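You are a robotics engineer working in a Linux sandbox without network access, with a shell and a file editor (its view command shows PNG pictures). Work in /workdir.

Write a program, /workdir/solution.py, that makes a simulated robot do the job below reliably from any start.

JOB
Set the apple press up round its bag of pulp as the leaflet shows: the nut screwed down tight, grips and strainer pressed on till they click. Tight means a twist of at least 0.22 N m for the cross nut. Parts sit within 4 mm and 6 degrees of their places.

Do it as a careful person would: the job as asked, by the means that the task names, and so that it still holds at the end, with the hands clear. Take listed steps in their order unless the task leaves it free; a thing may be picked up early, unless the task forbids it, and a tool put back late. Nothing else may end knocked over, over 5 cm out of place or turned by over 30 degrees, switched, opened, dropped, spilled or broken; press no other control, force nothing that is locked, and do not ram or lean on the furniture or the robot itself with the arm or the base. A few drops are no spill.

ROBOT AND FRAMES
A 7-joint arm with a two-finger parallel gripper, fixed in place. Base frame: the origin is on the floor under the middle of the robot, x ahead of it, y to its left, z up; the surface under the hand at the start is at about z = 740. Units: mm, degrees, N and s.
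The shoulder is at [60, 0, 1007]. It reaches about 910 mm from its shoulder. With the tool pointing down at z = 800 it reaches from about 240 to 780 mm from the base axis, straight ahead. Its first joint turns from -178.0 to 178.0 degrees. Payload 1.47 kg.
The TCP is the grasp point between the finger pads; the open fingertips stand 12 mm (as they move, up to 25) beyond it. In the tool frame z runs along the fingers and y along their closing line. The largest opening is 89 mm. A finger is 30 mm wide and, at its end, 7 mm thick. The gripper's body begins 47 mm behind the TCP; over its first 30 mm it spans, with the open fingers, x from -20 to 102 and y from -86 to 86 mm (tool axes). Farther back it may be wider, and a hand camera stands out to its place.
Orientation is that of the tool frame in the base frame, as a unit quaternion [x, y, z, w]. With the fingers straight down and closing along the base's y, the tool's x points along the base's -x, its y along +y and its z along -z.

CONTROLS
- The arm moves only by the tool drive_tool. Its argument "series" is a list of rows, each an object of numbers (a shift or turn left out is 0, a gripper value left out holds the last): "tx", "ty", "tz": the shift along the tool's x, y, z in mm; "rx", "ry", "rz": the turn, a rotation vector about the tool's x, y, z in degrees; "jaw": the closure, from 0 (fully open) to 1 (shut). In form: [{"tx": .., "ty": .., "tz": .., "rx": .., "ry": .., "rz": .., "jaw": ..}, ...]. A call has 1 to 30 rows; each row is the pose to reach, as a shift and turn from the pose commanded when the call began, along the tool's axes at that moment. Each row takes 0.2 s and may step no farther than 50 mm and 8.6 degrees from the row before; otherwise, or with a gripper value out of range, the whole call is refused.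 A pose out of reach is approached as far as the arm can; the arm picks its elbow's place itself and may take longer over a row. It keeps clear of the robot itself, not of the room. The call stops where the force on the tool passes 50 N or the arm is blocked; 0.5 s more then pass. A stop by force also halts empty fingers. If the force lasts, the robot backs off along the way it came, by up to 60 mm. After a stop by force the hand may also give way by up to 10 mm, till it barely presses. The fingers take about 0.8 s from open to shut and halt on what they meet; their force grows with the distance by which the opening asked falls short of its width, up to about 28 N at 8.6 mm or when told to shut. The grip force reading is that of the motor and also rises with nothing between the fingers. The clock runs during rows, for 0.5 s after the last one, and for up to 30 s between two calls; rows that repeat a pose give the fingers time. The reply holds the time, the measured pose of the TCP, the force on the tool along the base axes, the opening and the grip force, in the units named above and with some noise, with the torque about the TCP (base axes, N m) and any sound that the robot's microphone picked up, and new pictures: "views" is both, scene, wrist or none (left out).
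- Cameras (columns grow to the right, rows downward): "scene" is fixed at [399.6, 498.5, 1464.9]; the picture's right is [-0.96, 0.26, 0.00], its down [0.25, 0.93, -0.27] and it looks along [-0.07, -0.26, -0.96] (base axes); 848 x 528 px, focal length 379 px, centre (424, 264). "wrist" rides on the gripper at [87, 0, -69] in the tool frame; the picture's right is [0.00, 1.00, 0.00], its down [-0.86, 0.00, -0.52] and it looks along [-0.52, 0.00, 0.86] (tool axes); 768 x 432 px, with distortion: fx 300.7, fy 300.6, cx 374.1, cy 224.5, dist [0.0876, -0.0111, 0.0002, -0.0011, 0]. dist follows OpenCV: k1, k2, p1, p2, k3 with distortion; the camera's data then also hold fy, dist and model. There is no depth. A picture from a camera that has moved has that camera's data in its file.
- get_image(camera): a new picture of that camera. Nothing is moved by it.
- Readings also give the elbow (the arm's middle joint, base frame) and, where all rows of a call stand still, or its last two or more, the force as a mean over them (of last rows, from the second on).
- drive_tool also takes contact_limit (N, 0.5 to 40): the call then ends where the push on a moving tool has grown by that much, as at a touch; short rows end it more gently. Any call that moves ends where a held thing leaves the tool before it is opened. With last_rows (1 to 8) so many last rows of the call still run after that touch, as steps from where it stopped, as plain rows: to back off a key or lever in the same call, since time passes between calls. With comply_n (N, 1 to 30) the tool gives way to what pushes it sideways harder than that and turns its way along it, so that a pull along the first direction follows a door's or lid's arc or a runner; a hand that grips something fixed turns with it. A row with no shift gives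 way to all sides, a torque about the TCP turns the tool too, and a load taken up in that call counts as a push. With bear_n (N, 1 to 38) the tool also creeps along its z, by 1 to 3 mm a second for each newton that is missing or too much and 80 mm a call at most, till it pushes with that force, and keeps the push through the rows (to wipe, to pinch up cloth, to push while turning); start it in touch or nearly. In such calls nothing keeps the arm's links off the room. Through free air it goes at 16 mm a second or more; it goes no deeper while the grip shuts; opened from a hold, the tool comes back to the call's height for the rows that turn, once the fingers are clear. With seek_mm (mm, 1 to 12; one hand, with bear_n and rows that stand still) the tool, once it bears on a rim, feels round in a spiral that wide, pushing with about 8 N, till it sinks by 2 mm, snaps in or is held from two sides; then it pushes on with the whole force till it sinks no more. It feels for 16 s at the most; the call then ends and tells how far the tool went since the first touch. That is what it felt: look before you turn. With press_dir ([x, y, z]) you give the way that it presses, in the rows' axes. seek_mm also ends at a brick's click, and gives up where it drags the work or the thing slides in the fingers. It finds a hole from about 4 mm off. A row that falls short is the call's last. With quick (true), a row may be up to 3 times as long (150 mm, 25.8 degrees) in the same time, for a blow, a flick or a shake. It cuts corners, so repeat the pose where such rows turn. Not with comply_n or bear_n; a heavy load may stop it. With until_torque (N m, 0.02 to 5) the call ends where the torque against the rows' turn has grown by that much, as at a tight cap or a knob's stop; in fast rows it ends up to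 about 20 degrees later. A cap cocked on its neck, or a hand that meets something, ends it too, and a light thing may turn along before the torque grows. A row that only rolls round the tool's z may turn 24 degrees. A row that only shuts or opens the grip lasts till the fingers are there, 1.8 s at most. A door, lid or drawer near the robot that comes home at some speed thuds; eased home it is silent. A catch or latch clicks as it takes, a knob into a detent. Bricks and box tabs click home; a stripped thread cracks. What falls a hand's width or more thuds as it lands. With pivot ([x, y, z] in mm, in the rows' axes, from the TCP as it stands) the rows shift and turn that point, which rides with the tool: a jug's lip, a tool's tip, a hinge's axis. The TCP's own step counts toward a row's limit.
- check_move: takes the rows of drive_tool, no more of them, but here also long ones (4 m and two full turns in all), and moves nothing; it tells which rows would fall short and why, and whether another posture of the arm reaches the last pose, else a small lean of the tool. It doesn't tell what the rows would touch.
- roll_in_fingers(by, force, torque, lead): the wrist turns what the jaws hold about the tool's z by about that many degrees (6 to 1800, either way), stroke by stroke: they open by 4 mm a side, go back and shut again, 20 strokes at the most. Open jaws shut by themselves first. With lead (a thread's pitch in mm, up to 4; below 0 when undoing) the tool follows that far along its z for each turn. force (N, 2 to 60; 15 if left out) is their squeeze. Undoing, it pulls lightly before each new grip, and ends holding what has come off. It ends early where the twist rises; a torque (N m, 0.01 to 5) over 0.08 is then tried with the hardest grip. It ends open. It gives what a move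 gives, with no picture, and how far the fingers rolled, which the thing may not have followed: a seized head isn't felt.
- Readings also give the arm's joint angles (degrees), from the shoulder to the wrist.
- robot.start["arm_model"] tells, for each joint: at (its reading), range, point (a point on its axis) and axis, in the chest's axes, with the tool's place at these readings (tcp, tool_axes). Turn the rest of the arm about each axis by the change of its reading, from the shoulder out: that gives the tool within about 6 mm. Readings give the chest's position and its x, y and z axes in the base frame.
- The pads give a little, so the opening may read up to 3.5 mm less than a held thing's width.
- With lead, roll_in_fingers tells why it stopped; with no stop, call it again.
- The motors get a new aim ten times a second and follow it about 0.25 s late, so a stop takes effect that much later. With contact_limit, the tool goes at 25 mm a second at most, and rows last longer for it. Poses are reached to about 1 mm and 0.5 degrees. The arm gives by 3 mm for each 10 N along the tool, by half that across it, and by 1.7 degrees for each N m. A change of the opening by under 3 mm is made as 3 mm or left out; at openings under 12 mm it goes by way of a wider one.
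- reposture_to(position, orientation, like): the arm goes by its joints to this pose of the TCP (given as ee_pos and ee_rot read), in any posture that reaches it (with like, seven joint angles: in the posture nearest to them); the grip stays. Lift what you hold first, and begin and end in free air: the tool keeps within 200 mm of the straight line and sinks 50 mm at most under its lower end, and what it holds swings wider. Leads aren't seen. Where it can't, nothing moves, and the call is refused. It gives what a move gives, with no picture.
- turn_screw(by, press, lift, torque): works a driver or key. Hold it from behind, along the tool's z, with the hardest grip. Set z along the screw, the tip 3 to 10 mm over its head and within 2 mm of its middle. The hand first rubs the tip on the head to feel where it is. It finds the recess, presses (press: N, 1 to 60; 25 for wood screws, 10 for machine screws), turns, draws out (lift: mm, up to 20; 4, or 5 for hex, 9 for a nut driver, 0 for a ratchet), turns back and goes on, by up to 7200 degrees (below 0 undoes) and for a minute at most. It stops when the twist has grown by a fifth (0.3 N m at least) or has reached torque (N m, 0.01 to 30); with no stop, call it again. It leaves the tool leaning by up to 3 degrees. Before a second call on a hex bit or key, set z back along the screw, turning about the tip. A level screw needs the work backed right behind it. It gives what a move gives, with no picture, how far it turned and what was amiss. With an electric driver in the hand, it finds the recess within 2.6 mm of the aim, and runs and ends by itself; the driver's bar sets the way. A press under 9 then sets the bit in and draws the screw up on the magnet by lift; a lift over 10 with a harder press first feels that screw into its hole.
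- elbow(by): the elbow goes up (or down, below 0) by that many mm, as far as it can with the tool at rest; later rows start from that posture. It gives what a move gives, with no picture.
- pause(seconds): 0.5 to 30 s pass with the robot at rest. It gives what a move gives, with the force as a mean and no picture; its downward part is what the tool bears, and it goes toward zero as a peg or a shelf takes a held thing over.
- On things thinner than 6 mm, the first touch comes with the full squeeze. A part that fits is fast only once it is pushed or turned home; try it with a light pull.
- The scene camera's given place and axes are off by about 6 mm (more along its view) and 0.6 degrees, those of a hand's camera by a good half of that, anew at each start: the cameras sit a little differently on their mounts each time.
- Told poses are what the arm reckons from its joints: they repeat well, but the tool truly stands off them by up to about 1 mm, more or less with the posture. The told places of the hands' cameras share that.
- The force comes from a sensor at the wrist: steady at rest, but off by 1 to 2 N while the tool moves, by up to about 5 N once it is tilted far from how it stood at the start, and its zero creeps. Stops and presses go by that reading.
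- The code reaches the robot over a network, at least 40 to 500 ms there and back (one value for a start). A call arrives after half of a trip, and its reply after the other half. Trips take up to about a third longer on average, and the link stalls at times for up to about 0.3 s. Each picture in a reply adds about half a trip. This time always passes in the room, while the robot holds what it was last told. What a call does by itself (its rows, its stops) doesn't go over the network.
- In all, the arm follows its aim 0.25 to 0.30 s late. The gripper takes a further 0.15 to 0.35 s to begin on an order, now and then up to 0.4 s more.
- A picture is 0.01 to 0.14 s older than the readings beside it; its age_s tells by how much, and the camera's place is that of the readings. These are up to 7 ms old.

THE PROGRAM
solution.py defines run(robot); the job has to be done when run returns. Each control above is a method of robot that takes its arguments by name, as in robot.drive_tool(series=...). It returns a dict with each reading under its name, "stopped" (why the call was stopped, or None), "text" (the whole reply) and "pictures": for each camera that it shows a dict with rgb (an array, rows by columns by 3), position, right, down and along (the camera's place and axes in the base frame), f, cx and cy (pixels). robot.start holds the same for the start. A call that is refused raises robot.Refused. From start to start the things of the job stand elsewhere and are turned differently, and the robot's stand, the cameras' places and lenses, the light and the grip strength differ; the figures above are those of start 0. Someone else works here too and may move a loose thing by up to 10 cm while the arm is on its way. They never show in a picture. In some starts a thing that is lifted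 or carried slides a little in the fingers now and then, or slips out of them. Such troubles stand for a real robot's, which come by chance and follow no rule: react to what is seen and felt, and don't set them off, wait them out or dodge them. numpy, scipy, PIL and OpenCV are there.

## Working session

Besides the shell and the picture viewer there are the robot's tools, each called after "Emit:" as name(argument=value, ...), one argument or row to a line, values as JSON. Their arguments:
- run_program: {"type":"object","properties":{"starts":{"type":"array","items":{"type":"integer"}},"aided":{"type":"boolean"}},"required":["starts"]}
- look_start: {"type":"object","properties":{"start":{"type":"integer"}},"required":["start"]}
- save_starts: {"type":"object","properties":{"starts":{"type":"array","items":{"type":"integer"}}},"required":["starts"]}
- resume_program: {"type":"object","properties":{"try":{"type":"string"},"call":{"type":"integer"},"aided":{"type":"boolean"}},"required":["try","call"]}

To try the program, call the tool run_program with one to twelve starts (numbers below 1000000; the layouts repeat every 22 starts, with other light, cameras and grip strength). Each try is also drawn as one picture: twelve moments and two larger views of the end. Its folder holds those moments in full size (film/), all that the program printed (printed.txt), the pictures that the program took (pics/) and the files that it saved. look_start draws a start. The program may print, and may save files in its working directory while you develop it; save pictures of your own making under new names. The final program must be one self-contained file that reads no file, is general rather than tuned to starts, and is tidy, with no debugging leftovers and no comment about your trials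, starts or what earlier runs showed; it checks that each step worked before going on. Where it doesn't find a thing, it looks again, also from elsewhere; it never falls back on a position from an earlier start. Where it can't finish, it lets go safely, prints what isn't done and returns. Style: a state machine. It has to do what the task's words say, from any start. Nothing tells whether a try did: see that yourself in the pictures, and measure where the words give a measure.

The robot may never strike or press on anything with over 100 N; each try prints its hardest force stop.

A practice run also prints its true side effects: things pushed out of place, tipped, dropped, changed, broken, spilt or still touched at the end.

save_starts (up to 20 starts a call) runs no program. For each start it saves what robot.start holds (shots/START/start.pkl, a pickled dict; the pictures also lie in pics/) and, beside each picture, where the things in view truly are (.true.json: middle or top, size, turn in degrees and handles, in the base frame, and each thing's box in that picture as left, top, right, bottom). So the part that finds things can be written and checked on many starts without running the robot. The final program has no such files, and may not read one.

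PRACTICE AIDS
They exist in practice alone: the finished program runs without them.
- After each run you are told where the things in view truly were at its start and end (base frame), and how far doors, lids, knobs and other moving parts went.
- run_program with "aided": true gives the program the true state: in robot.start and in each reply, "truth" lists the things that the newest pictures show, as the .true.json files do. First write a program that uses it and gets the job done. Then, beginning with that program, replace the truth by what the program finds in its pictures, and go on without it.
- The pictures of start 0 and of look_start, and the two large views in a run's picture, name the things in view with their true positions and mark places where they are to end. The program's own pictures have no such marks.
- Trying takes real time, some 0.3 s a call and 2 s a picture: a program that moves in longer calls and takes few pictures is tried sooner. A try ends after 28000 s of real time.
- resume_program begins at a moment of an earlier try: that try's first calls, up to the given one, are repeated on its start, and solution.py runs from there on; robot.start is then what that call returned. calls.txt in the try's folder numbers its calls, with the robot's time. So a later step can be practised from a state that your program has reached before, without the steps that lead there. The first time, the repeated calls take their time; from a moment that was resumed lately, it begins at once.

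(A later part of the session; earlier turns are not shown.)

```bash
cd /workdir; cat src/c_pictures.py
```

```text
# ---------------------------------------------------------------- pictures

# Each colour is a stretch of (log red/green, log blue/green), taken from the bench's own, and a spread.
HUES = [(BENCH, (0.0, 0.0), (0.02, 0.02), 0.04), (WOOD, (0.33, -0.16), (0.47, -0.34), 0.065),
        (RED, (0.75, 0.12), (1.9, 0.0), 0.12), (GREEN, (-0.32, -0.26), (-0.75, -0.48), 0.08),
        (YELLOW, (0.22, -0.58), (0.5, -1.6), 0.11), (BLUE, (0.02, 0.42), (-0.55, 0.75), 0.08),
        (WHITE, (0.12, 0.21), (0.19, 0.07), 0.045), (CLOTH, (0.23, -0.03), (0.255, -0.09), 0.025)]
FINGERS_IN_VIEW = (0.0, 38.0, 104.0)


class Camera:
    """What is learnt of a camera: how it truly sits against its told pose, and how the bench looks in it."""

    def __init__(self):
        self.mount = np.eye(4)
        self.bench = np.array([-0.15, -0.17, 4.95])

    def colours(self, rgb):
        """Each pixel's colour class."""
        logs = np.log(cv2.GaussianBlur(rgb, (0, 0), 0.7) + 8)
        tone = np.dstack([logs[..., 0] - logs[..., 1], logs[..., 2] - logs[..., 1], logs[..., 1]])
        red, blue = tone[..., 0], tone[..., 1]
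        greenish = (np.abs(red + blue + 0.34) < 0.13) & (np.abs(red - blue) < 0.25) & (tone[..., 2] > 4.0)
        if greenish.mean() > 0.06:
            self.bench = np.median(tone[greenish], axis=0)
        tone -= self.bench.astype(np.float32)
        misfits = []
        for _, one, other, spread in HUES:
            span, off = np.float32(np.subtract(other, one)), tone[..., :2] - np.float32(one)
            misfits.append(length(off - np.clip(off @ span / (span @ span), 0, 1)[..., None] * span) / spread)
        colours = np.array([hue[0] for hue in HUES], np.uint8)[np.argmin(misfits, axis=0)]
        colours[(colours == WHITE) & (tone[..., 2] < -0.2)] = DARK
        colours[(rgb[..., 0] > 245) & (tone[..., 1] < -0.1) & (colours != YELLOW)] = WOOD
        return colours


class Picture:
    def __init__(self, data, camera):
        self.rgb = np.asarray(data["rgb"], np.float32)
        self.camera, self.fingers = camera, []
        self.colours = camera.colours(self.rgb)
        self.told = shift(*data["position"])
        self.told[:3, :3] = Rotation.from_matrix(np.c_[data["right"], data["down"], data["along"]]).as_matrix()
        self.focal = np.array([data["f"], data.get("fy", data["f"])])
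        self.centre = np.array([data["cx"], data["cy"]])
        self.lens = np.array(data.get("dist", np.zeros(5)), float)
        self.size = np.array(self.rgb.shape[1::-1])
        self.masks = {}

    @property
    def pose(self):
        return self.told @ self.camera.mount

    def mask(self, colours):
        """1 where the picture has one of the colours; steel may look white or dark."""
        key = frozenset(colours) | ({WHITE, DARK} if STEEL in colours else set())
        if key not in self.masks:
            self.masks[key] = cv2.GaussianBlur(np.isin(self.colours, list(key)).astype(np.float32), (0, 0), 0.7)
        return self.masks[key]

    def project(self, points):
        """Where points of the base frame show; far outside the picture for those that can't."""
        local = apply(inverse(self.pose), points)
        depth = np.maximum(local[..., 2], 1.0)
        x, y = local[..., 0] / depth, local[..., 1] / depth
        k1, k2, p1, p2, k3 = self.lens
        r2 = np.minimum(x * x + y * y, 4.0)
        grow, near = 1 + r2 * (k1 + r2 * (k2 + r2 * k3)), r2 < 4.0
        bent = np.stack([x * grow + near * (2 * p1 * x * y + p2 * (r2 + 2 * x * x)),
                         y * grow + near * (p1 * (r2 + 2 * y * y) + 2 * p2 * x * y)], -1)
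        return np.where(local[..., 2:] > 1.0, bent * self.focal + self.centre, -1e4)

    def holds(self, pixels, margin=2):
        return ((pixels >= margin) & (pixels <= self.size - 1 - margin)).all(-1)

    def on_level(self, pixels, z):
        """The points at height z that show at these pixels."""
        matrix = np.array([[self.focal[0], 0, self.centre[0]], [0, self.focal[1], self.centre[1]], [0, 0, 1]])
        flat = cv2.undistortPoints(np.asarray(pixels, float).reshape(-1, 1, 2), matrix, self.lens)
        rays, eye = level(flat.reshape(-1, 2), 1) @ self.pose[:3, :3].T, self.pose[:3, 3]
        return eye + rays * ((z - eye[2]) / np.minimum(rays[:, 2], -1e-3))[:, None]

    def uncovered(self, things):
        """1 where none of the things, each (shape, pose), nor the fingers cover the picture."""
        free = np.ones(self.rgb.shape[:2], np.uint8)
        for shape, pose in [*things, *self.fingers]:
            for corners, _ in shape.solids:
                pixels = self.project(apply(pose, corners))
                pixels = pixels[self.holds(pixels, -900)]
                if len(pixels) > 2:
                    cv2.fillConvexPoly(free, cv2.convexHull(pixels.round().astype(np.int32)), 0)
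        return cv2.erode(free, np.ones((5, 5), np.uint8)).astype(np.float32)


def sample(image, pixels):
    """The image's values at a two-dimensional array of pixel places."""
    return cv2.remap(image, np.ascontiguousarray(pixels, np.float32), None, cv2.INTER_LINEAR)


class Edges:
    """The edges of a shape that a picture can show past other things, each (shape, pose)."""

    def __init__(self, picture, shape, pose, others=()):
        self.picture, eye = picture, picture.pose[:3, 3]
        local_eye = apply(inverse(pose), eye)
        facing = np.einsum("nkj,nj->nk", shape.normals, unit(local_eye - shape.points))
        outline = (facing.min(1) <= 0) & (facing.max(1) > 0)
        index = np.flatnonzero(outline | shape.sharp & (facing.min(1) > 0.2))
        index = index[picture.holds(picture.project(apply(pose, shape.points[index])), 4)]
        outward = np.cross(shape.tangents[index], shape.points[index] - local_eye)
        outward = unit(outward * np.sign((outward * shape.normals[index].sum(1)).sum(1) + 1e-9)[:, None])
        beside = outline[index] * 2.5 * length(shape.points[index] - local_eye) / picture.focal[0]
        lifted = shape.points[index] + 0.3 * unit(shape.normals[index].sum(1)) + outward * beside[:, None]
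        share, behind = np.full(len(index), np.inf), np.full(len(index), BENCH)
        for screen, place in [(shape, pose), *picture.fingers, *others]:
            back = inverse(place)
            origin, targets = apply(back, eye), apply(back @ pose, lifted)
            near = length(np.cross(unit(targets - origin), screen.middle - origin)) < screen.radius
            near = np.flatnonzero(near & (share >= 1))
            if len(near):
                met, colour = screen.first_hit(origin, targets[near])
                nearer = met < share[near]
                share[near[nearer]], behind[near[nearer]] = met[nearer], colour[nearer]
        seen = share >= 1
        index = index[seen]
        self.points, self.colours = shape.points[index], shape.colours[index]
        self.pixels = picture.project(apply(pose, self.points))
        along = unit(picture.project(apply(pose, self.points + 0.5 * shape.tangents[index])) - self.pixels)
        self.normals = along[:, ::-1] * [1, -1]
        moved = picture.project(apply(pose, self.points + 0.5 * outward[seen])) - self.pixels
        self.normals[(self.normals * moved).sum(1) < 0] *= -1
        self.outline = outline[index]
        self.standing_out = self.outline & np.isin(self.colours, shape.palette) & ~np.isin(behind[seen], shape.palette)
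        self.palette = shape.palette

    def profiles(self, image, offsets):
        """The image along each normal, smoothed a little along the edge."""
        line = self.pixels[:, None] + self.normals[:, None] * offsets[None, :, None]
        side = (self.normals[:, ::-1] * [1, -1])[:, None]
        return sum(sample(image, line + k * side) for k in (-1, 0, 1)) / 3

    def by_colour(self, reach):
        """How far along each normal the shape's colours end, and where that is found."""
        offsets = np.arange(-reach - 2.0, reach + 2.01)
        values = self.profiles(self.picture.mask(self.palette), offsets)
        off, found = best_peaks(values[:, :-2] - values[:, 2:], offsets[1:-1], reach, 0.3)
        return off, found & self.standing_out

    def by_contrast(self, reach):
        """How far along each normal the picture has an edge, and where one is found."""
        offsets = np.arange(-reach - 1.0, reach + 1.01, 0.5)
        values = self.profiles(self.picture.rgb, offsets)
        return best_peaks(length(values[:, 3:] - values[:, :-3]), (offsets[3:] + offsets[:-3]) / 2, reach, 12.0)

    def outline_marks(self):
        """Per outline point: 1 if the shape's colour is inside it and not outside, else less."""
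        if not self.standing_out.any():
            return np.zeros(0)
        inside, outside = self.profiles(self.picture.mask(self.palette), np.array([-2.0, 2.5]))[self.standing_out].T
        return inside * (1 - outside)


def best_peaks(strength, offsets, reach, floor):
    """Per row, the offset of the peak that is strongest for its distance, and whether there is one."""
    middle = strength[:, 1:-1]
    peak = (middle >= strength[:, :-2]) & (middle > strength[:, 2:]) & (middle > floor)
    merit = peak * np.sqrt(np.abs(middle)) * np.exp(-(offsets[1:-1] / reach) ** 2)
    k, rows = merit.argmax(1) + 1, np.arange(len(strength))
    before, at, after = strength[rows, k - 1], strength[rows, k], strength[rows, k + 1]
    fine = 0.5 * (after - before) / np.maximum(2 * at - before - after, 1e-6)
    return offsets[k] + np.clip(fine, -0.5, 0.5) * (offsets[1] - offsets[0]), peak.any(1)


COARSE = ((Edges.by_colour, 12), (Edges.by_colour, 7), (Edges.by_colour, 4))
WIDE = ((Edges.by_contrast, 6), (Edges.by_contrast, 4))
FINE = ((Edges.by_contrast, 3), (Edges.by_contrast, 2), (Edges.by_contrast, 1.5))


def sight_fingers(pictures, tool, opening):
    """Shifts the camera's mount till the open fingers, dark in all the pictures, show where they are.
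    The tool's pose is that of the last picture."""
    picture, grey = pictures[-1], np.median([picture.rgb.mean(2) for picture in pictures], axis=0).astype(np.float32)
    rows = np.array([np.r_[point + [0, opening / 2, 0], outward] for a, b, outward in FINGER_OUTLINE
                     for point in np.linspace(a, b, 3 + int(length(np.subtract(a, b)) / 1.5))])
    rows = np.r_[rows, rows * [1, -1, 1, 1, -1, 1]]
    points, outward = apply(tool, rows[:, :3]), rows[:, 3:] @ tool[:3, :3].T
    for step, count in ((1.0, 8), (0.4, 4), (0.1, 5), (0.03, 4)):
        steps = step * np.arange(-count, count + 1)
        shifts = box(steps, steps, 2 * steps)
        moved, across = points - (shifts @ picture.pose[:3, :3].T)[:, None], max(step, 0.4) * outward
        contrast = sample(grey, picture.project(moved + across)) - sample(grey, picture.project(moved - across))
        picture.camera.mount = picture.camera.mount @ shift(*shifts[np.sqrt(np.maximum(contrast, 0) + 2).sum(1).argmax()])


def fit(things, pictures, spread, frame, rounds, others=(), camera=None):
    """The rigid motion that lays the things' edges on those in the pictures.  It is sought in the given frame,
    with the spreads as its likely size.  With a camera, the turn of its mount about the fingers is fitted too."""
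    spread = np.r_[spread, (0.3, 0.3, 0.3) if camera else ()]
    free, x = np.flatnonzero(spread), np.zeros(len(spread))
    mount = camera.mount if camera else None

    def motion(values):
        if camera:
            camera.mount = mount @ about(FINGERS_IN_VIEW, turn(*values[6:]))
        return frame @ nudge(values) @ inverse(frame)

    def misses(values):
        moved = motion(values)
        return np.concatenate([((picture.project(apply(moved, points)) - targets) * normals).sum(1)
                               for picture, points, targets, normals in pairs])

    for search, reach in rounds:
        pairs, moved = [], motion(x)
        placed = [(shape, moved @ pose) for shape, pose in things]
        for picture, (k, (shape, pose)) in itertools.product(pictures, enumerate(things)):
            edges = Edges(picture, *placed[k], [*placed[:k], *placed[k + 1:], *others])
            if len(edges.points):
                off, found = search(edges, reach)
                targets = edges.pixels + edges.normals * off[:, None]
                pairs.append((picture, apply(pose, edges.points[found]), targets[found], edges.normals[found]))
        if sum(len(pair[1]) for pair in pairs) < 10:
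            break
        miss = misses(x)
        slopes = np.array([(misses(x + 0.01 * np.eye(len(x))[k]) - miss) / 0.01 for k in free]).T
        step, prior = np.zeros(len(free)), 1 / spread[free] ** 2
        for scale in (0.6, 0.4, 0.3, 0.25, 0.25):
            weight = 0.3 / (1 + ((miss + slopes @ step) / (scale * reach)) ** 2)
            step = -np.linalg.solve(slopes.T @ (slopes * weight[:, None]) + np.diag(prior),
                                    slopes.T @ (weight * miss) + prior * x[free])
        x[free] += step
    return motion(x)


def centre_of(shape, pose):
    return apply(pose, shape.middle)


def refine(shape, pose, pictures, spread, rounds, others=()):
    """The pose fitted to the pictures; the spreads are along and about the base's axes."""
    return fit([(shape, pose)], pictures, spread, shift(*centre_of(shape, pose)), rounds, others) @ pose


def best_of(shape, pose, motions, costs, picture, others):
    """The pose after that one of many small motions which lays most of the shape's edges on contrasts, for its cost."""
    edges, poses = Edges(picture, shape, pose, others), np.array(motions) @ pose
    if not len(edges.points):
        return pose
    pixels, smooth = picture.project(np.array([apply(one, edges.points) for one in poses])), cv2.GaussianBlur(picture.rgb, (0, 0), 0.6)
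    contrast = length(sample(smooth, pixels + 1.2 * edges.normals) - sample(smooth, pixels - 1.2 * edges.normals))
    return poses[(np.sqrt(np.minimum(contrast / 30, 1)).mean(1) - costs).argmax()]


def likeness(shape, pose, pictures, others=()):
    """The share of the shape's outline that the pictures' colours bear out."""
    marks = np.concatenate([Edges(picture, shape, pose, others).outline_marks() for picture in pictures])
    return marks.sum() / (len(marks) + 4)


def support(shape, pose, pictures, others=()):
    """The share of the shape's visible edges that lie on an edge in the pictures."""
    total = count = 0
    for picture in pictures:
        edges = Edges(picture, shape, pose, others)
        if len(edges.points):
            off, found = edges.by_contrast(2)
            total, count = total + (found * np.exp(-(off / 1.2) ** 2)).sum(), count + len(off)
    return total / (count + 4)
```

```bash
cd /workdir; cat src/d_finding.py src/e_arm.py
```

```text
# ---------------------------------------------------------------- finding things

ON_BENCH = np.array([8.0, 8.0, 0.5, 0.3, 0.3, 8.0])
NEARLY = np.array([2.0, 2.0, 0.5, 0.3, 0.3, 2.0])
IN_HAND = np.array([2.0, 0.5, 2.0, 1.0, 2.0, 1.2])
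SLIGHTLY = np.array([1.5, 1.5, 0.0, 0.0, 0.0, 0.7])
LOOSE = np.array([3.0, 3.0, 2.0, 3.0, 3.0, 4.0])
STOCK = {"green half": 1, "red half": 1, "rack": 1, "half plate": 2, "block": 6, "thrust plate": 1, "dish": 1,
         "nut": 1, "pin": 2, "strainer": 1, "grip": 2}
SHINY = ("nut", "strainer")  # These take on the colours round them.


class TopView:
    """Pictures laid over each other as seen from above, in a window of a frame on the bench."""
    CELL = 3.0

    def __init__(self, pictures, frame, low, high, known=()):
        self.pictures, self.frame, self.layers = pictures, frame, {}
        self.grid = np.dstack(np.meshgrid(*[np.arange(a, b, self.CELL) for a, b in zip(low, high)]))
        self.free = [picture.uncovered(known) for picture in pictures]
        bench, seen = self.views(BENCH, 0.0)
        self.bare = 2 * (bench * seen).max(0) - seen.max(0)

    def views(self, colour, z):
        """For each picture: where the level z shows this colour, and where it shows at all."""
        points = apply(self.frame, np.dstack([self.grid, np.full(self.grid.shape[:2], z)]))
        places = [picture.project(points) for picture in self.pictures]
        return (np.array([sample(picture.mask([colour]), at) for picture, at in zip(self.pictures, places)]),
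                np.array([sample(free, at) for free, at in zip(self.free, places)]))

    def share(self, colour, z):
        """How well the pictures agree on a colour at a level."""
        if (colour, z) not in self.layers:
            shown, seen = self.views(colour, z)
            self.layers[colour, z] = (shown * seen).sum(0) / (seen.sum(0) + 0.2)
        return self.layers[colour, z]

    def largest_patch(self, cells, narrowest):
        """The places of the largest patch of these cells, without its narrow parts."""
        size = int(narrowest / self.CELL)
        cells = cv2.morphologyEx(cells.astype(np.uint8), cv2.MORPH_OPEN, np.ones((size, size), np.uint8))
        count, labels, stats, _ = cv2.connectedComponentsWithStats(cells)
        return self.grid[labels == (1 + stats[1:, cv2.CC_STAT_AREA].argmax() if count > 1 else -1)]

    def stencils(self, shape, rest):
        """Pairs of a layer and the stencil that a shape in this resting pose would fill in it."""
        count = int(shape.radius / self.CELL) + 6
        side = np.arange(-count, count + 1) * self.CELL
        floor = level(np.dstack(np.meshgrid(side, side)).reshape(-1, 2), 0)
        share, colours = shape.first_hit(apply(inverse(rest), 8000 * UP), apply(inverse(rest), floor))
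        heights = np.where(share < 1, 8000 * (1 - share), -1).reshape(len(side), -1)
        colours, covered = colours.reshape(heights.shape), heights > 0
        bands = np.floor((heights.max() - heights) / max(7, heights.max() / 8))
        groups = [covered & (colours == colour) & (bands == band) for colour in shape.palette for band in range(9)]
        groups = [group for group in groups if group.sum() > 0.025 * covered.sum()]
        total = sum(np.sqrt(group.sum()) for group in groups)
        pairs = [(self.share(colours[group][0], round(heights[group].mean())), group / np.sqrt(group.sum()) / total)
                 for group in groups]
        away = cv2.distanceTransform((~covered).astype(np.uint8), cv2.DIST_L2, 3) * self.CELL
        rim = (away > 3) & (away < 13)
        return pairs + [(self.bare, 0.25 * (rim / rim.sum() - covered / covered.sum()))]

    def guesses(self, shape, rest, count):
        """The likeliest poses of a shape that rests so, best first."""
        pairs = self.stencils(shape, rest)
        size = len(pairs[0][1])
        yaws = np.arange(0, 360, np.clip(np.degrees(6 / shape.radius), 4, 12))
        scores = np.zeros((len(yaws), *self.bare.shape), np.float32)
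        for score, yaw in zip(scores, yaws):
            spin = cv2.getRotationMatrix2D((size // 2, size // 2), -yaw, 1)
            for layer, stencil in pairs:
                score += cv2.filter2D(layer, -1, cv2.warpAffine(stencil.astype(np.float32), spin, (size, size)),
                                      borderType=cv2.BORDER_CONSTANT)
        poses, top = [], scores.max()
        while len(poses) < count and scores.max() > max(0.6 * top, 0.4):
            k, row, column = np.unravel_index(scores.argmax(), scores.shape)
            poses.append(self.frame @ shift(*self.grid[row, column]) @ turn(z=yaws[k]) @ rest)
            near = length(self.grid - self.grid[row, column]) < max(16, 0.5 * shape.radius)
            scores[:, near] *= (np.abs(wrap(2 * (yaws - yaws[k]))) > 60)[:, None]
        return poses


def nearest(pictures, point, count=4):
    """The pictures that show a point best."""
    def cost(picture):
        pixel = picture.project(point)
        return length(picture.pose[:3, 3] - point) + 0.4 * length(pixel - picture.centre) + 1e3 * ~picture.holds(pixel)
    return sorted(pictures, key=cost)[:count]


def overlap(thing, other):
    """Whether two things reach well into each other."""
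    if thing.kind in RACK_SEATS and getattr(other, "kind", None) == "rack":
        return False
    for (shape, pose), (body, place) in ((thing, other), (other, thing)):
        cores = [0.5 * (corners + corners.mean(0)) for corners, _ in shape.solids]
        if (body.distance(apply(inverse(place) @ pose, np.vstack(cores))) < -2.5).mean() > 0.06:
            return True
    return False


def in_view(thing, picture, others):
    """Whether a picture has most of a thing in it, unhidden."""
    corners = apply(thing.pose, 0.8 * thing.shape.corners + 0.2 * thing.shape.middle)
    seen, eye = picture.holds(picture.project(corners), 10), picture.pose[:3, 3]
    for shape, pose in [*picture.fingers, *others]:
        seen &= shape.first_hit(apply(inverse(pose), eye), apply(inverse(pose), corners))[0] >= 1
    return seen.mean() > 0.6


def rate(thing, pictures, others):
    """How well the pictures' colours and edges bear a thing out, from 0 to 1."""
    edges = support(*thing, pictures, others)
    return max(np.sqrt(likeness(*thing, pictures, others) * edges), 0.9 * edges if thing.kind in SHINY else edges - 0.2)


def in_fingers(shape, guess, pads, picture, rounds, others):
    """The pose of a held part, fitted from a guess.  A pin sways on its short head, and its shaft shows faintly."""
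    pose = fit([(shape, guess)], [picture], IN_HAND, pads, rounds, others) @ guess
    if shape is SHAPES["pin"]:
        angles = box(np.arange(-8, 8.1, 0.4), np.arange(-6, 6.1, 0.5), (0,))
        axes = np.array([np.cross(pads[:3, 1], pose[:3, 2]), pads[:3, 1], pose[:3, 2]])
        sways = [about(pose[:3, 3] + 98 * pose[:3, 2], turn(*angle @ axes)) for angle in angles]
        pose = best_of(shape, pose, sways, (angles ** 2).sum(1) / 2500, picture, others)
        pose = fit([(shape, pose)], [picture], (1, 0.5, 1, 1, 1.5, 0.3), pads, FINE[1:], others) @ pose
    return pose


def best_fit(kind, guess, pictures, others, spread=ON_BENCH):
    """A rating and a thing: the guess, or the guess turned end for end, fitted to the pictures."""
    centre = centre_of(SHAPES[kind], guess)
    pictures, rated = nearest(pictures, centre), []
    flips = (0, 180) if kind in ("grip", "strainer", "nut") and abs(guess[2, 2]) < 0.7 else (0,)
    for flip, first in itertools.product(flips, (COARSE, WIDE) if kind in SHINY else (COARSE,)):
        pose = about(centre, turn(z=flip)) @ guess
        thing = Thing(kind, refine(SHAPES[kind], pose, pictures, spread, first + FINE, others))
        rated.append((rate(thing, pictures, others), thing))
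    return max(rated, key=lambda pair: pair[0])


class Site:
    """What is known of the bench: the press, what stands round it, and where the parts are."""
    LIKELY = 0.42

    def __init__(self, press, pictures, shoulder):
        self.press, self.spindle, self.loose, self.fitted = press, Thing("spindle", press.pose), [], []
        self.fixtures = [(FEET, press.pose)]
        view = TopView(pictures, press.pose, (-700, -850), (700, 850), self.assembly)
        bench = view.largest_patch(view.bare > 0.5, 15)
        if len(bench) < 5000:
            raise Trouble("the bench isn't in view")
        self.low, self.high = np.percentile(bench, [0.2, 99.8], axis=0)
        inside = ((view.grid > self.low) & (view.grid < self.high)).all(-1)
        hidden = view.largest_patch(inside & (view.bare < -0.5), 130)
        if len(hidden):
            foot = hidden[ConvexHull(hidden).vertices]
            leaflet = np.r_[level(foot, 0), level(foot + [140, 0], 270)]
            self.fixtures.append((Shape([(leaflet, WHITE)], step=12), press.pose))
        (front, right), (back, left) = self.low, self.high
        walls = [box((back, back + 300), (-900, 900), (0, 900)), box((-900, 900), (left, left + 300), (0, 900)),
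                 box((front, back), (right - 400, right - 130), (0, 300))]
        self.bounds = [(Shape([(wall, WHITE)], step=100), press.pose) for wall in walls]
        self.bounds.append((Shape([(lathe((75, -400), (75, 60)), WHITE)], step=20), shift(*shoulder)))

    @property
    def bench_z(self):
        return self.press.pose[2, 3]

    @property
    def assembly(self):
        return [self.press, self.spindle, *self.fitted]

    def things(self, *but):
        return [thing for thing in [*self.assembly, *self.loose, *self.fixtures] if not any(thing is b for b in but)]

    def on_press(self, part):
        """Whether a part lies on the press or in the dish's guide rather than free on the bench."""
        x, y, z = apply(inverse(self.press.pose), part.centre)
        return np.hypot(x, y) < 160 and z > 60 or part.kind == "dish" and np.hypot(x - DISH_X, y) < 15

    def settled(self, part):
        """The pose in which a part that was let go over the bench comes to rest; its own if it is on something else."""
        if self.on_press(part) or any(thing.kind == "rack" and gap(part, thing) < 1 for thing in self.loose):
            return part.pose
        rest = resting(part.shape, -part.pose[2, :3])
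        spin = part.pose[:3, :3] @ rest[:3, :3].T
        return shift(*part.centre[:2], self.bench_z) @ turn(z=bearing(spin[:2, 0] + [spin[1, 1], -spin[0, 1]])) @ rest

    def refresh(self, things, picture, drift):
        """Measures anew those of these things that a picture shows well: a part may shift as the next goes on."""
        for thing in [thing for thing in things if thing is not self.press]:
            others, before = [(shape, drift @ pose) for shape, pose in self.things(thing)], drift @ thing.pose
            pose, least = before, max(0.4, support(thing.shape, before, [picture], others) - 0.02)
            if thing.kind == "nut":
                angles = np.arange(-30, 30.1, 0.5)
                pose = best_of(thing.shape, pose, [about(pose[:3, 3], turn(z=a)) for a in angles], np.abs(angles) / 600, picture, others)
            pose = refine(thing.shape, pose, [picture], SLIGHTLY, WIDE[1:] + FINE, others)
            if len(Edges(picture, thing.shape, pose, others).points) > 30 and support(thing.shape, pose, [picture], others) > least:
                thing.pose = inverse(drift) @ pose
            for grip in [part for part in self.fitted if part.kind == "grip" and thing.kind == "nut"]:
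                grip.pose = thing.pose @ grip.seat

    def find_again(self, part, picture):
        """Measures a part on the bench anew, where it was or, if it has been moved, near by.  Gives its rating."""
        others = self.things(part)
        rated = [best_fit(part.kind, part.pose, [picture], others)]
        rest = resting(part.shape, -part.pose[2, :3])
        if rated[0][0] < 0.65 and part.kind not in RACK_SEATS:
            middle = apply(inverse(self.press.pose), part.centre)[:2]
            view = TopView([picture], self.press.pose, middle - 200, middle + 200, others)
            for guess in view.guesses(part.shape, rest, 2):
                rating, thing = best_fit(part.kind, guess, [picture], others)
                rated.append((rating - 0.1 - any(overlap(thing, other) for other in others), thing))
        rating, seen = max(rated, key=lambda pair: pair[0])
        part.pose = seen.pose
        return rating

    def missing(self, kind):
        return STOCK[kind] - sum(thing.kind == kind for thing in self.loose + self.fitted)

    def review(self, pictures, around):
        """Forgets the loose things near a point that the pictures should show and don't.  True if there are any."""
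        gone = []
        for thing in self.loose:
            others = self.things(thing)
            clear = [picture for picture in pictures if length(thing.centre - around) < 220 and in_view(thing, picture, others)]
            if clear and thing.kind != "rack" and best_fit(thing.kind, thing.pose, clear, others, NEARLY)[0] < 0.6 * self.LIKELY:
                gone.append(thing)
        self.loose = [thing for thing in self.loose if thing not in gone]
        return bool(gone)

    def search(self, kinds, pictures, around=None, every_side=False):
        """Looks in the pictures for missing things of these kinds, all over the bench or around a point."""
        low, high = self.low, self.high
        if around is not None:
            middle = apply(inverse(self.press.pose), around)[:2]
            low, high = np.maximum(low, middle - 240), np.minimum(high, middle + 240)
        for kind in kinds:
            if not self.missing(kind) or (high - low).min() < 30:
                continue
            view = TopView(pictures, self.press.pose, low, high, self.things())
            rests = RESTS[kind] if every_side else RESTS[kind][:USUAL_SIDES.get(kind, 1)]
            guesses = [pose for rest in rests for pose in view.guesses(SHAPES[kind], rest, 2 * self.missing(kind) + 2)]
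            guesses += [rack.pose @ shift(x, 0, RACK_SEATS[kind]) for rack in self.loose for x in RACK_HOLES
                        if rack.kind == "rack" and kind in RACK_SEATS]
            self.adopt(kind, guesses, pictures, ON_BENCH)

    def adopt(self, kind, guesses, pictures, spread):
        """Takes those guesses of missing things that the pictures bear out best."""
        known = self.things()
        rated = sorted((best_fit(kind, pose, pictures, known, spread) for pose in guesses), key=lambda pair: -pair[0])
        for rating, thing in rated:
            if rating > self.LIKELY and self.missing(kind) and not any(overlap(thing, other) for other in self.things()):
                self.loose.append(thing)


# ---------------------------------------------------------------- the arm

def tool_down(heading, pitch=0.0):
    """The fingers down, the hand camera looking toward the heading; a pitch lifts the camera over them."""
    return turn(z=heading) @ turn(y=pitch + 180)


CAMERA_AT, CAMERA_VIEW = np.array([87.0, 0.0, -69.0]), np.array([-0.5175, 0.0, 0.8557])


def viewpoint(target, heading, pitch, distance):
    """The tool pose from which the hand camera looks at the target."""
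    return shift(*target) @ tool_down(heading, pitch) @ shift(*-(CAMERA_AT + distance * CAMERA_VIEW))


class Kinematics:
    """The arm's joints, kept to the posture with the elbow up in the plane of the reach."""
    MOVING = [0, 1, 3, 4, 5, 6]
    MAST = np.array([-110.0, 160.0])

    def __init__(self, start):
        model, chest = start["arm_model"], shift(*start["chest position"])
        chest[:3, :3] = np.transpose(start["chest axes"])
        self.at, self.range = np.array(model["at"]), np.array(model["range"])
        self.points = apply(chest, model["point"])
        self.axes = unit(np.array(model["axis"]) @ chest[:3, :3].T)
        tool = shift(*model["tcp"])
        tool[:3, :3] = Rotation.from_matrix(np.transpose(model["tool_axes"])).as_matrix()
        self.tool, self.shoulder = chest @ tool, self.points[1]
        self.crosses = [np.cross(np.eye(3), axis) for axis in self.axes]

    def forward(self, joints):
        """For rows of joint angles: the tool's poses and the joints' points and axes."""
        angles = np.radians(np.atleast_2d(joints) - self.at)
        R, p = np.tile(np.eye(3), (len(angles), 1, 1)), np.zeros((len(angles), 3))
        points, axes = [], []
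        for angle, point, axis, K in zip(angles.T, self.points, self.axes, self.crosses):
            points.append(R @ point + p)
            axes.append(R @ axis)
            R = R @ (np.eye(3) + np.sin(angle)[:, None, None] * K + (1 - np.cos(angle))[:, None, None] * (K @ K))
            p = points[-1] - R @ point
        poses = np.tile(np.eye(4), (len(angles), 1, 1))
        poses[:, :3, :3], poses[:, :3, 3] = R, p
        return poses @ self.tool, np.stack(points, 1), np.stack(axes, 1)

    def solve(self, poses):
        """Joint angles for tool poses, and which of the poses the arm reaches with ease."""
        poses = np.reshape(poses, (-1, 4, 4))
        wrists = poses[:, :3, 3] - 247 * poses[:, :3, 2] - self.shoulder
        joints = np.tile([0.0, 15.0, 0.0, 85.0, 0.0, 75.0, 0.0], (len(poses), 1))
        joints[:, 0] = bearing(wrists.T)
        joints[:, 6] = joints[:, 0] + 270 - bearing(poses[:, :3, 1].T)
        for _ in range(22):
            reached, points, axes = self.forward(joints)
            twist = Rotation.from_matrix(poses[:, :3, :3] @ reached[:, :3, :3].transpose(0, 2, 1)).as_rotvec()
            error = np.c_[poses[:, :3, 3] - reached[:, :3, 3], 300 * twist]
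            slopes = np.concatenate([np.cross(axes, reached[:, None, :3, 3] - points), 300 * axes], 2)[:, self.MOVING]
            normal = slopes @ slopes.transpose(0, 2, 1) + 30 * np.eye(6)
            step = np.degrees(np.linalg.solve(normal, slopes @ error[:, :, None])[:, :, 0])
            joints[:, self.MOVING] += step / np.maximum(1, np.abs(step).max(1, keepdims=True) / 20)
            joints[:, 3] = np.maximum(joints[:, 3], 22)
        joints[:, [0, 4, 6]] = wrap(joints[:, [0, 4, 6]])
        inside = ((joints > self.range[:, 0] + 4) & (joints < self.range[:, 1] - 4)).all(1)
        inside &= length(points[:, [3, 5], :2] - self.MAST).min(1) > 130
        return joints, inside & (length(error) < 0.5) & (joints[:, 3] > 26) & (joints[:, 5] > -40)

    def strain(self, joints):
        """A cost that grows toward the joints' ends, a stretched arm and a straight wrist."""
        room = np.minimum(joints - self.range[:, 0], self.range[:, 1] - joints).min(-1)
        return (np.clip(1 - room / 30, 0, 1) + np.clip((40 - joints[..., 3]) / 18, 0, 1)
                + np.clip((35 - joints[..., 5]) / 20, 0, 1.5) + np.abs(joints[..., 6]) / 400)

    def links(self, joints):
        """Balls that hold the arm from its elbow to its wrist: their centres and radii."""
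        _, points, axes = self.forward(joints)
        elbow, wrist, last = points[0, 3], points[0, 5], points[0, 6]
        forearm = [wrist - axes[0, 4] * back for back in (0, 55, 110, 165, 220, 280)]
        return np.array([elbow, *forearm, last - 70 * axes[0, 6], (wrist + last) / 2]), \
            np.array([85, 62, 58, 55, 55, 60, 70, 42, 50])


class Arm:
    """Drives the tool to poses of the base frame and keeps the latest readings."""
    ROW_KEYS = ("tx", "ty", "tz", "rx", "ry", "rz")

    def __init__(self, robot):
        self.robot, self.kinematics, self.camera = robot, Kinematics(robot.start), Camera()
        self.heard = ""
        self.note(robot.start)
        self.aim = self.pose
        self.camera_at = inverse(self.pose) @ Picture(robot.start["pictures"]["wrist"], self.camera).told

    def note(self, reply):
        self.stopped = reply.get("stopped")
        self.heard += str(reply.get("heard", ""))
        self.pose = shift(*reply["ee_pos"])
        self.pose[:3, :3] = Rotation.from_quat(reply["ee_rot"]).as_matrix()
        self.joints = np.array(reply["joint angles"], float)
        self.force, self.torque = np.array(reply["wrist_force"]), np.array(reply["torque"])
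        self.opening = reply["width"]

    def drive(self, poses, opening=None, **options):
        """Goes through the poses, one a row.  True if it got to the last."""
        for first in range(0, len(poses), 30):
            part = poses[first:first + 30]
            rows = [dict(zip(self.ROW_KEYS, map(float, as_vector(inverse(self.aim) @ pose)))) for pose in part]
            if opening is not None:
                rows[0]["jaw"] = float(np.clip(1 - opening / MAX_OPENING, 0, 1))
            self.note(self.robot.drive_tool(series=rows, **options))
            if self.stopped:
                self.aim = nearest_on([self.aim, *part], self.pose[:3, 3]) if "row's line" in self.stopped else self.pose
                return False
            self.aim = part[-1]
        return True

    def line(self, goal, step=30.0, start=None):
        """Rows from the commanded pose, or another start, straight to the goal."""
        start = self.aim if start is None else start
        change = as_vector(inverse(start) @ goal)
        count = int(np.ceil(max(length(change[:3]) / step, length(change[3:]) / 6, 1)))
        return [blend(start, goal, k / count) for k in range(1, count + 1)]

    def move(self, goal, step=30.0, **options):
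        return self.drive(self.line(goal, step), **options)

    def settle(self, goal, within=0.4):
        """A move in free air that is repeated till the measured pose is at the goal."""
        self.drive(self.line(goal, 15) + [goal])
        for _ in range(2):
            miss = as_vector(inverse(goal) @ self.pose)
            if self.stopped or length(miss[:3]) < within and length(miss[3:]) < within:
                break
            self.aim = blend(self.aim, self.pose, 0.8)
            self.drive(self.line(goal) + [goal])

    def bear(self, poses, force, **options):
        """Goes through the poses while pressing straight down with a force."""
        if len(poses):
            self.drive(poses, bear_n=force, press_dir=(-self.aim[2, :3]).tolist(), **options)
            self.aim = self.pose

    def set_opening(self, opening):
        self.drive([self.aim], opening)

    def rest(self, seconds=0.5):
        self.note(self.robot.pause(seconds=seconds))

    def reposture(self, goal, joints):
        """Goes to a pose by the joints.  False if the robot finds no way."""
        try:
            self.note(self.robot.reposture_to(position=goal[:3, 3].tolist(), like=[float(j) for j in joints],
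                                              orientation=Rotation.from_matrix(goal[:3, :3]).as_quat().tolist()))
        except self.robot.Refused:
            return False
        self.aim = self.pose
        return True

    def swing(self, goal):
        """Goes to a pose high over the bench, in legs, and ends with the elbow up."""
        (first, last), _ = self.kinematics.solve([self.aim, goal])
        first[6] = self.joints[6] + wrap(first[6] - self.joints[6])
        legs = np.linspace(first, last, 2 + int(abs(last[0] - first[0]) / 75))
        for begin, end in zip(legs, legs[1:]):
            way = list(self.kinematics.forward(np.linspace(begin, end, 2 + int(np.abs(end - begin).sum() / 7)))[0])
            if not self.reposture(way[-1], end):
                if self.move(way[0]) and self.drive(way):
                    self.reposture(way[-1], end)
            if self.stopped:
                raise Trouble("the arm was stopped on its way")

    def ascent(self, pose, height, is_clear):
        """Poses that rise from a pose to a height, drawn in or out where the reach asks for it and the way is clear."""
        inward = (self.kinematics.shoulder - pose[:3, 3]) * [1, 1, 0]
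        rise = max(height - pose[2, 3], 0)
        rises, pulls = np.r_[np.linspace(0, rise, 2 + int(rise / 45)), rise], np.arange(-240, 401, 20)
        grid = np.array([[shift(*unit(inward) * pull + UP * z) @ pose for pull in pulls] for z in rises])
        joints, reached = self.kinematics.solve(grid)
        cost = np.abs(pulls) + 1e4 * ~reached.reshape(len(rises), -1)
        cost += 1e3 * (joints[:, 3].reshape(cost.shape) < np.minimum(26 + rises / 12, 45)[:, None])
        cost[-1] += 1e3 * (joints[-len(pulls):, 1] < -26)
        way = [pose]
        for poses, order in zip(grid[1:], np.argsort(cost[1:])):
            way.append(next(poses[k] for k in order if pulls[k] == 0
                            or all(is_clear(blend(way[-1], poses[k], share)) for share in (1, 0.7, 0.4))))
        return way

    def follow(self, poses, opening=None):
        """Goes through poses in free air."""
        rows, last = [], self.aim
        for pose in poses:
            if np.abs(pose - last).max() > 0.01:
                rows += self.line(pose, 48, start=last)
            last = pose
        if not self.drive(rows + [last], opening):
            raise Trouble("the arm was stopped on its way")

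    def travel(self, goal, height, is_clear, opening=None):
        """Goes up to a height, over and down to the goal."""
        if self.aim[2, 3] < height - 10:
            self.follow(self.ascent(self.aim, height, is_clear))
        way = self.ascent(goal, height, is_clear)[::-1]
        self.swing(way[0])
        self.follow(way, opening)

    def look(self):
        """A picture of the hand camera, placed by the reading of the TCP, which the moves go by."""
        reply = self.robot.drive_tool(series=[{"tz": 0.0}], views="wrist")
        self.note(reply)
        picture = Picture(reply["pictures"]["wrist"], self.camera)
        self.pose[:3, :3] = (picture.told @ inverse(self.camera_at))[:3, :3]
        picture.told = self.pose @ self.camera_at
        picture.fingers = [(finger_shape(self.opening), self.pose)]
        return picture
```

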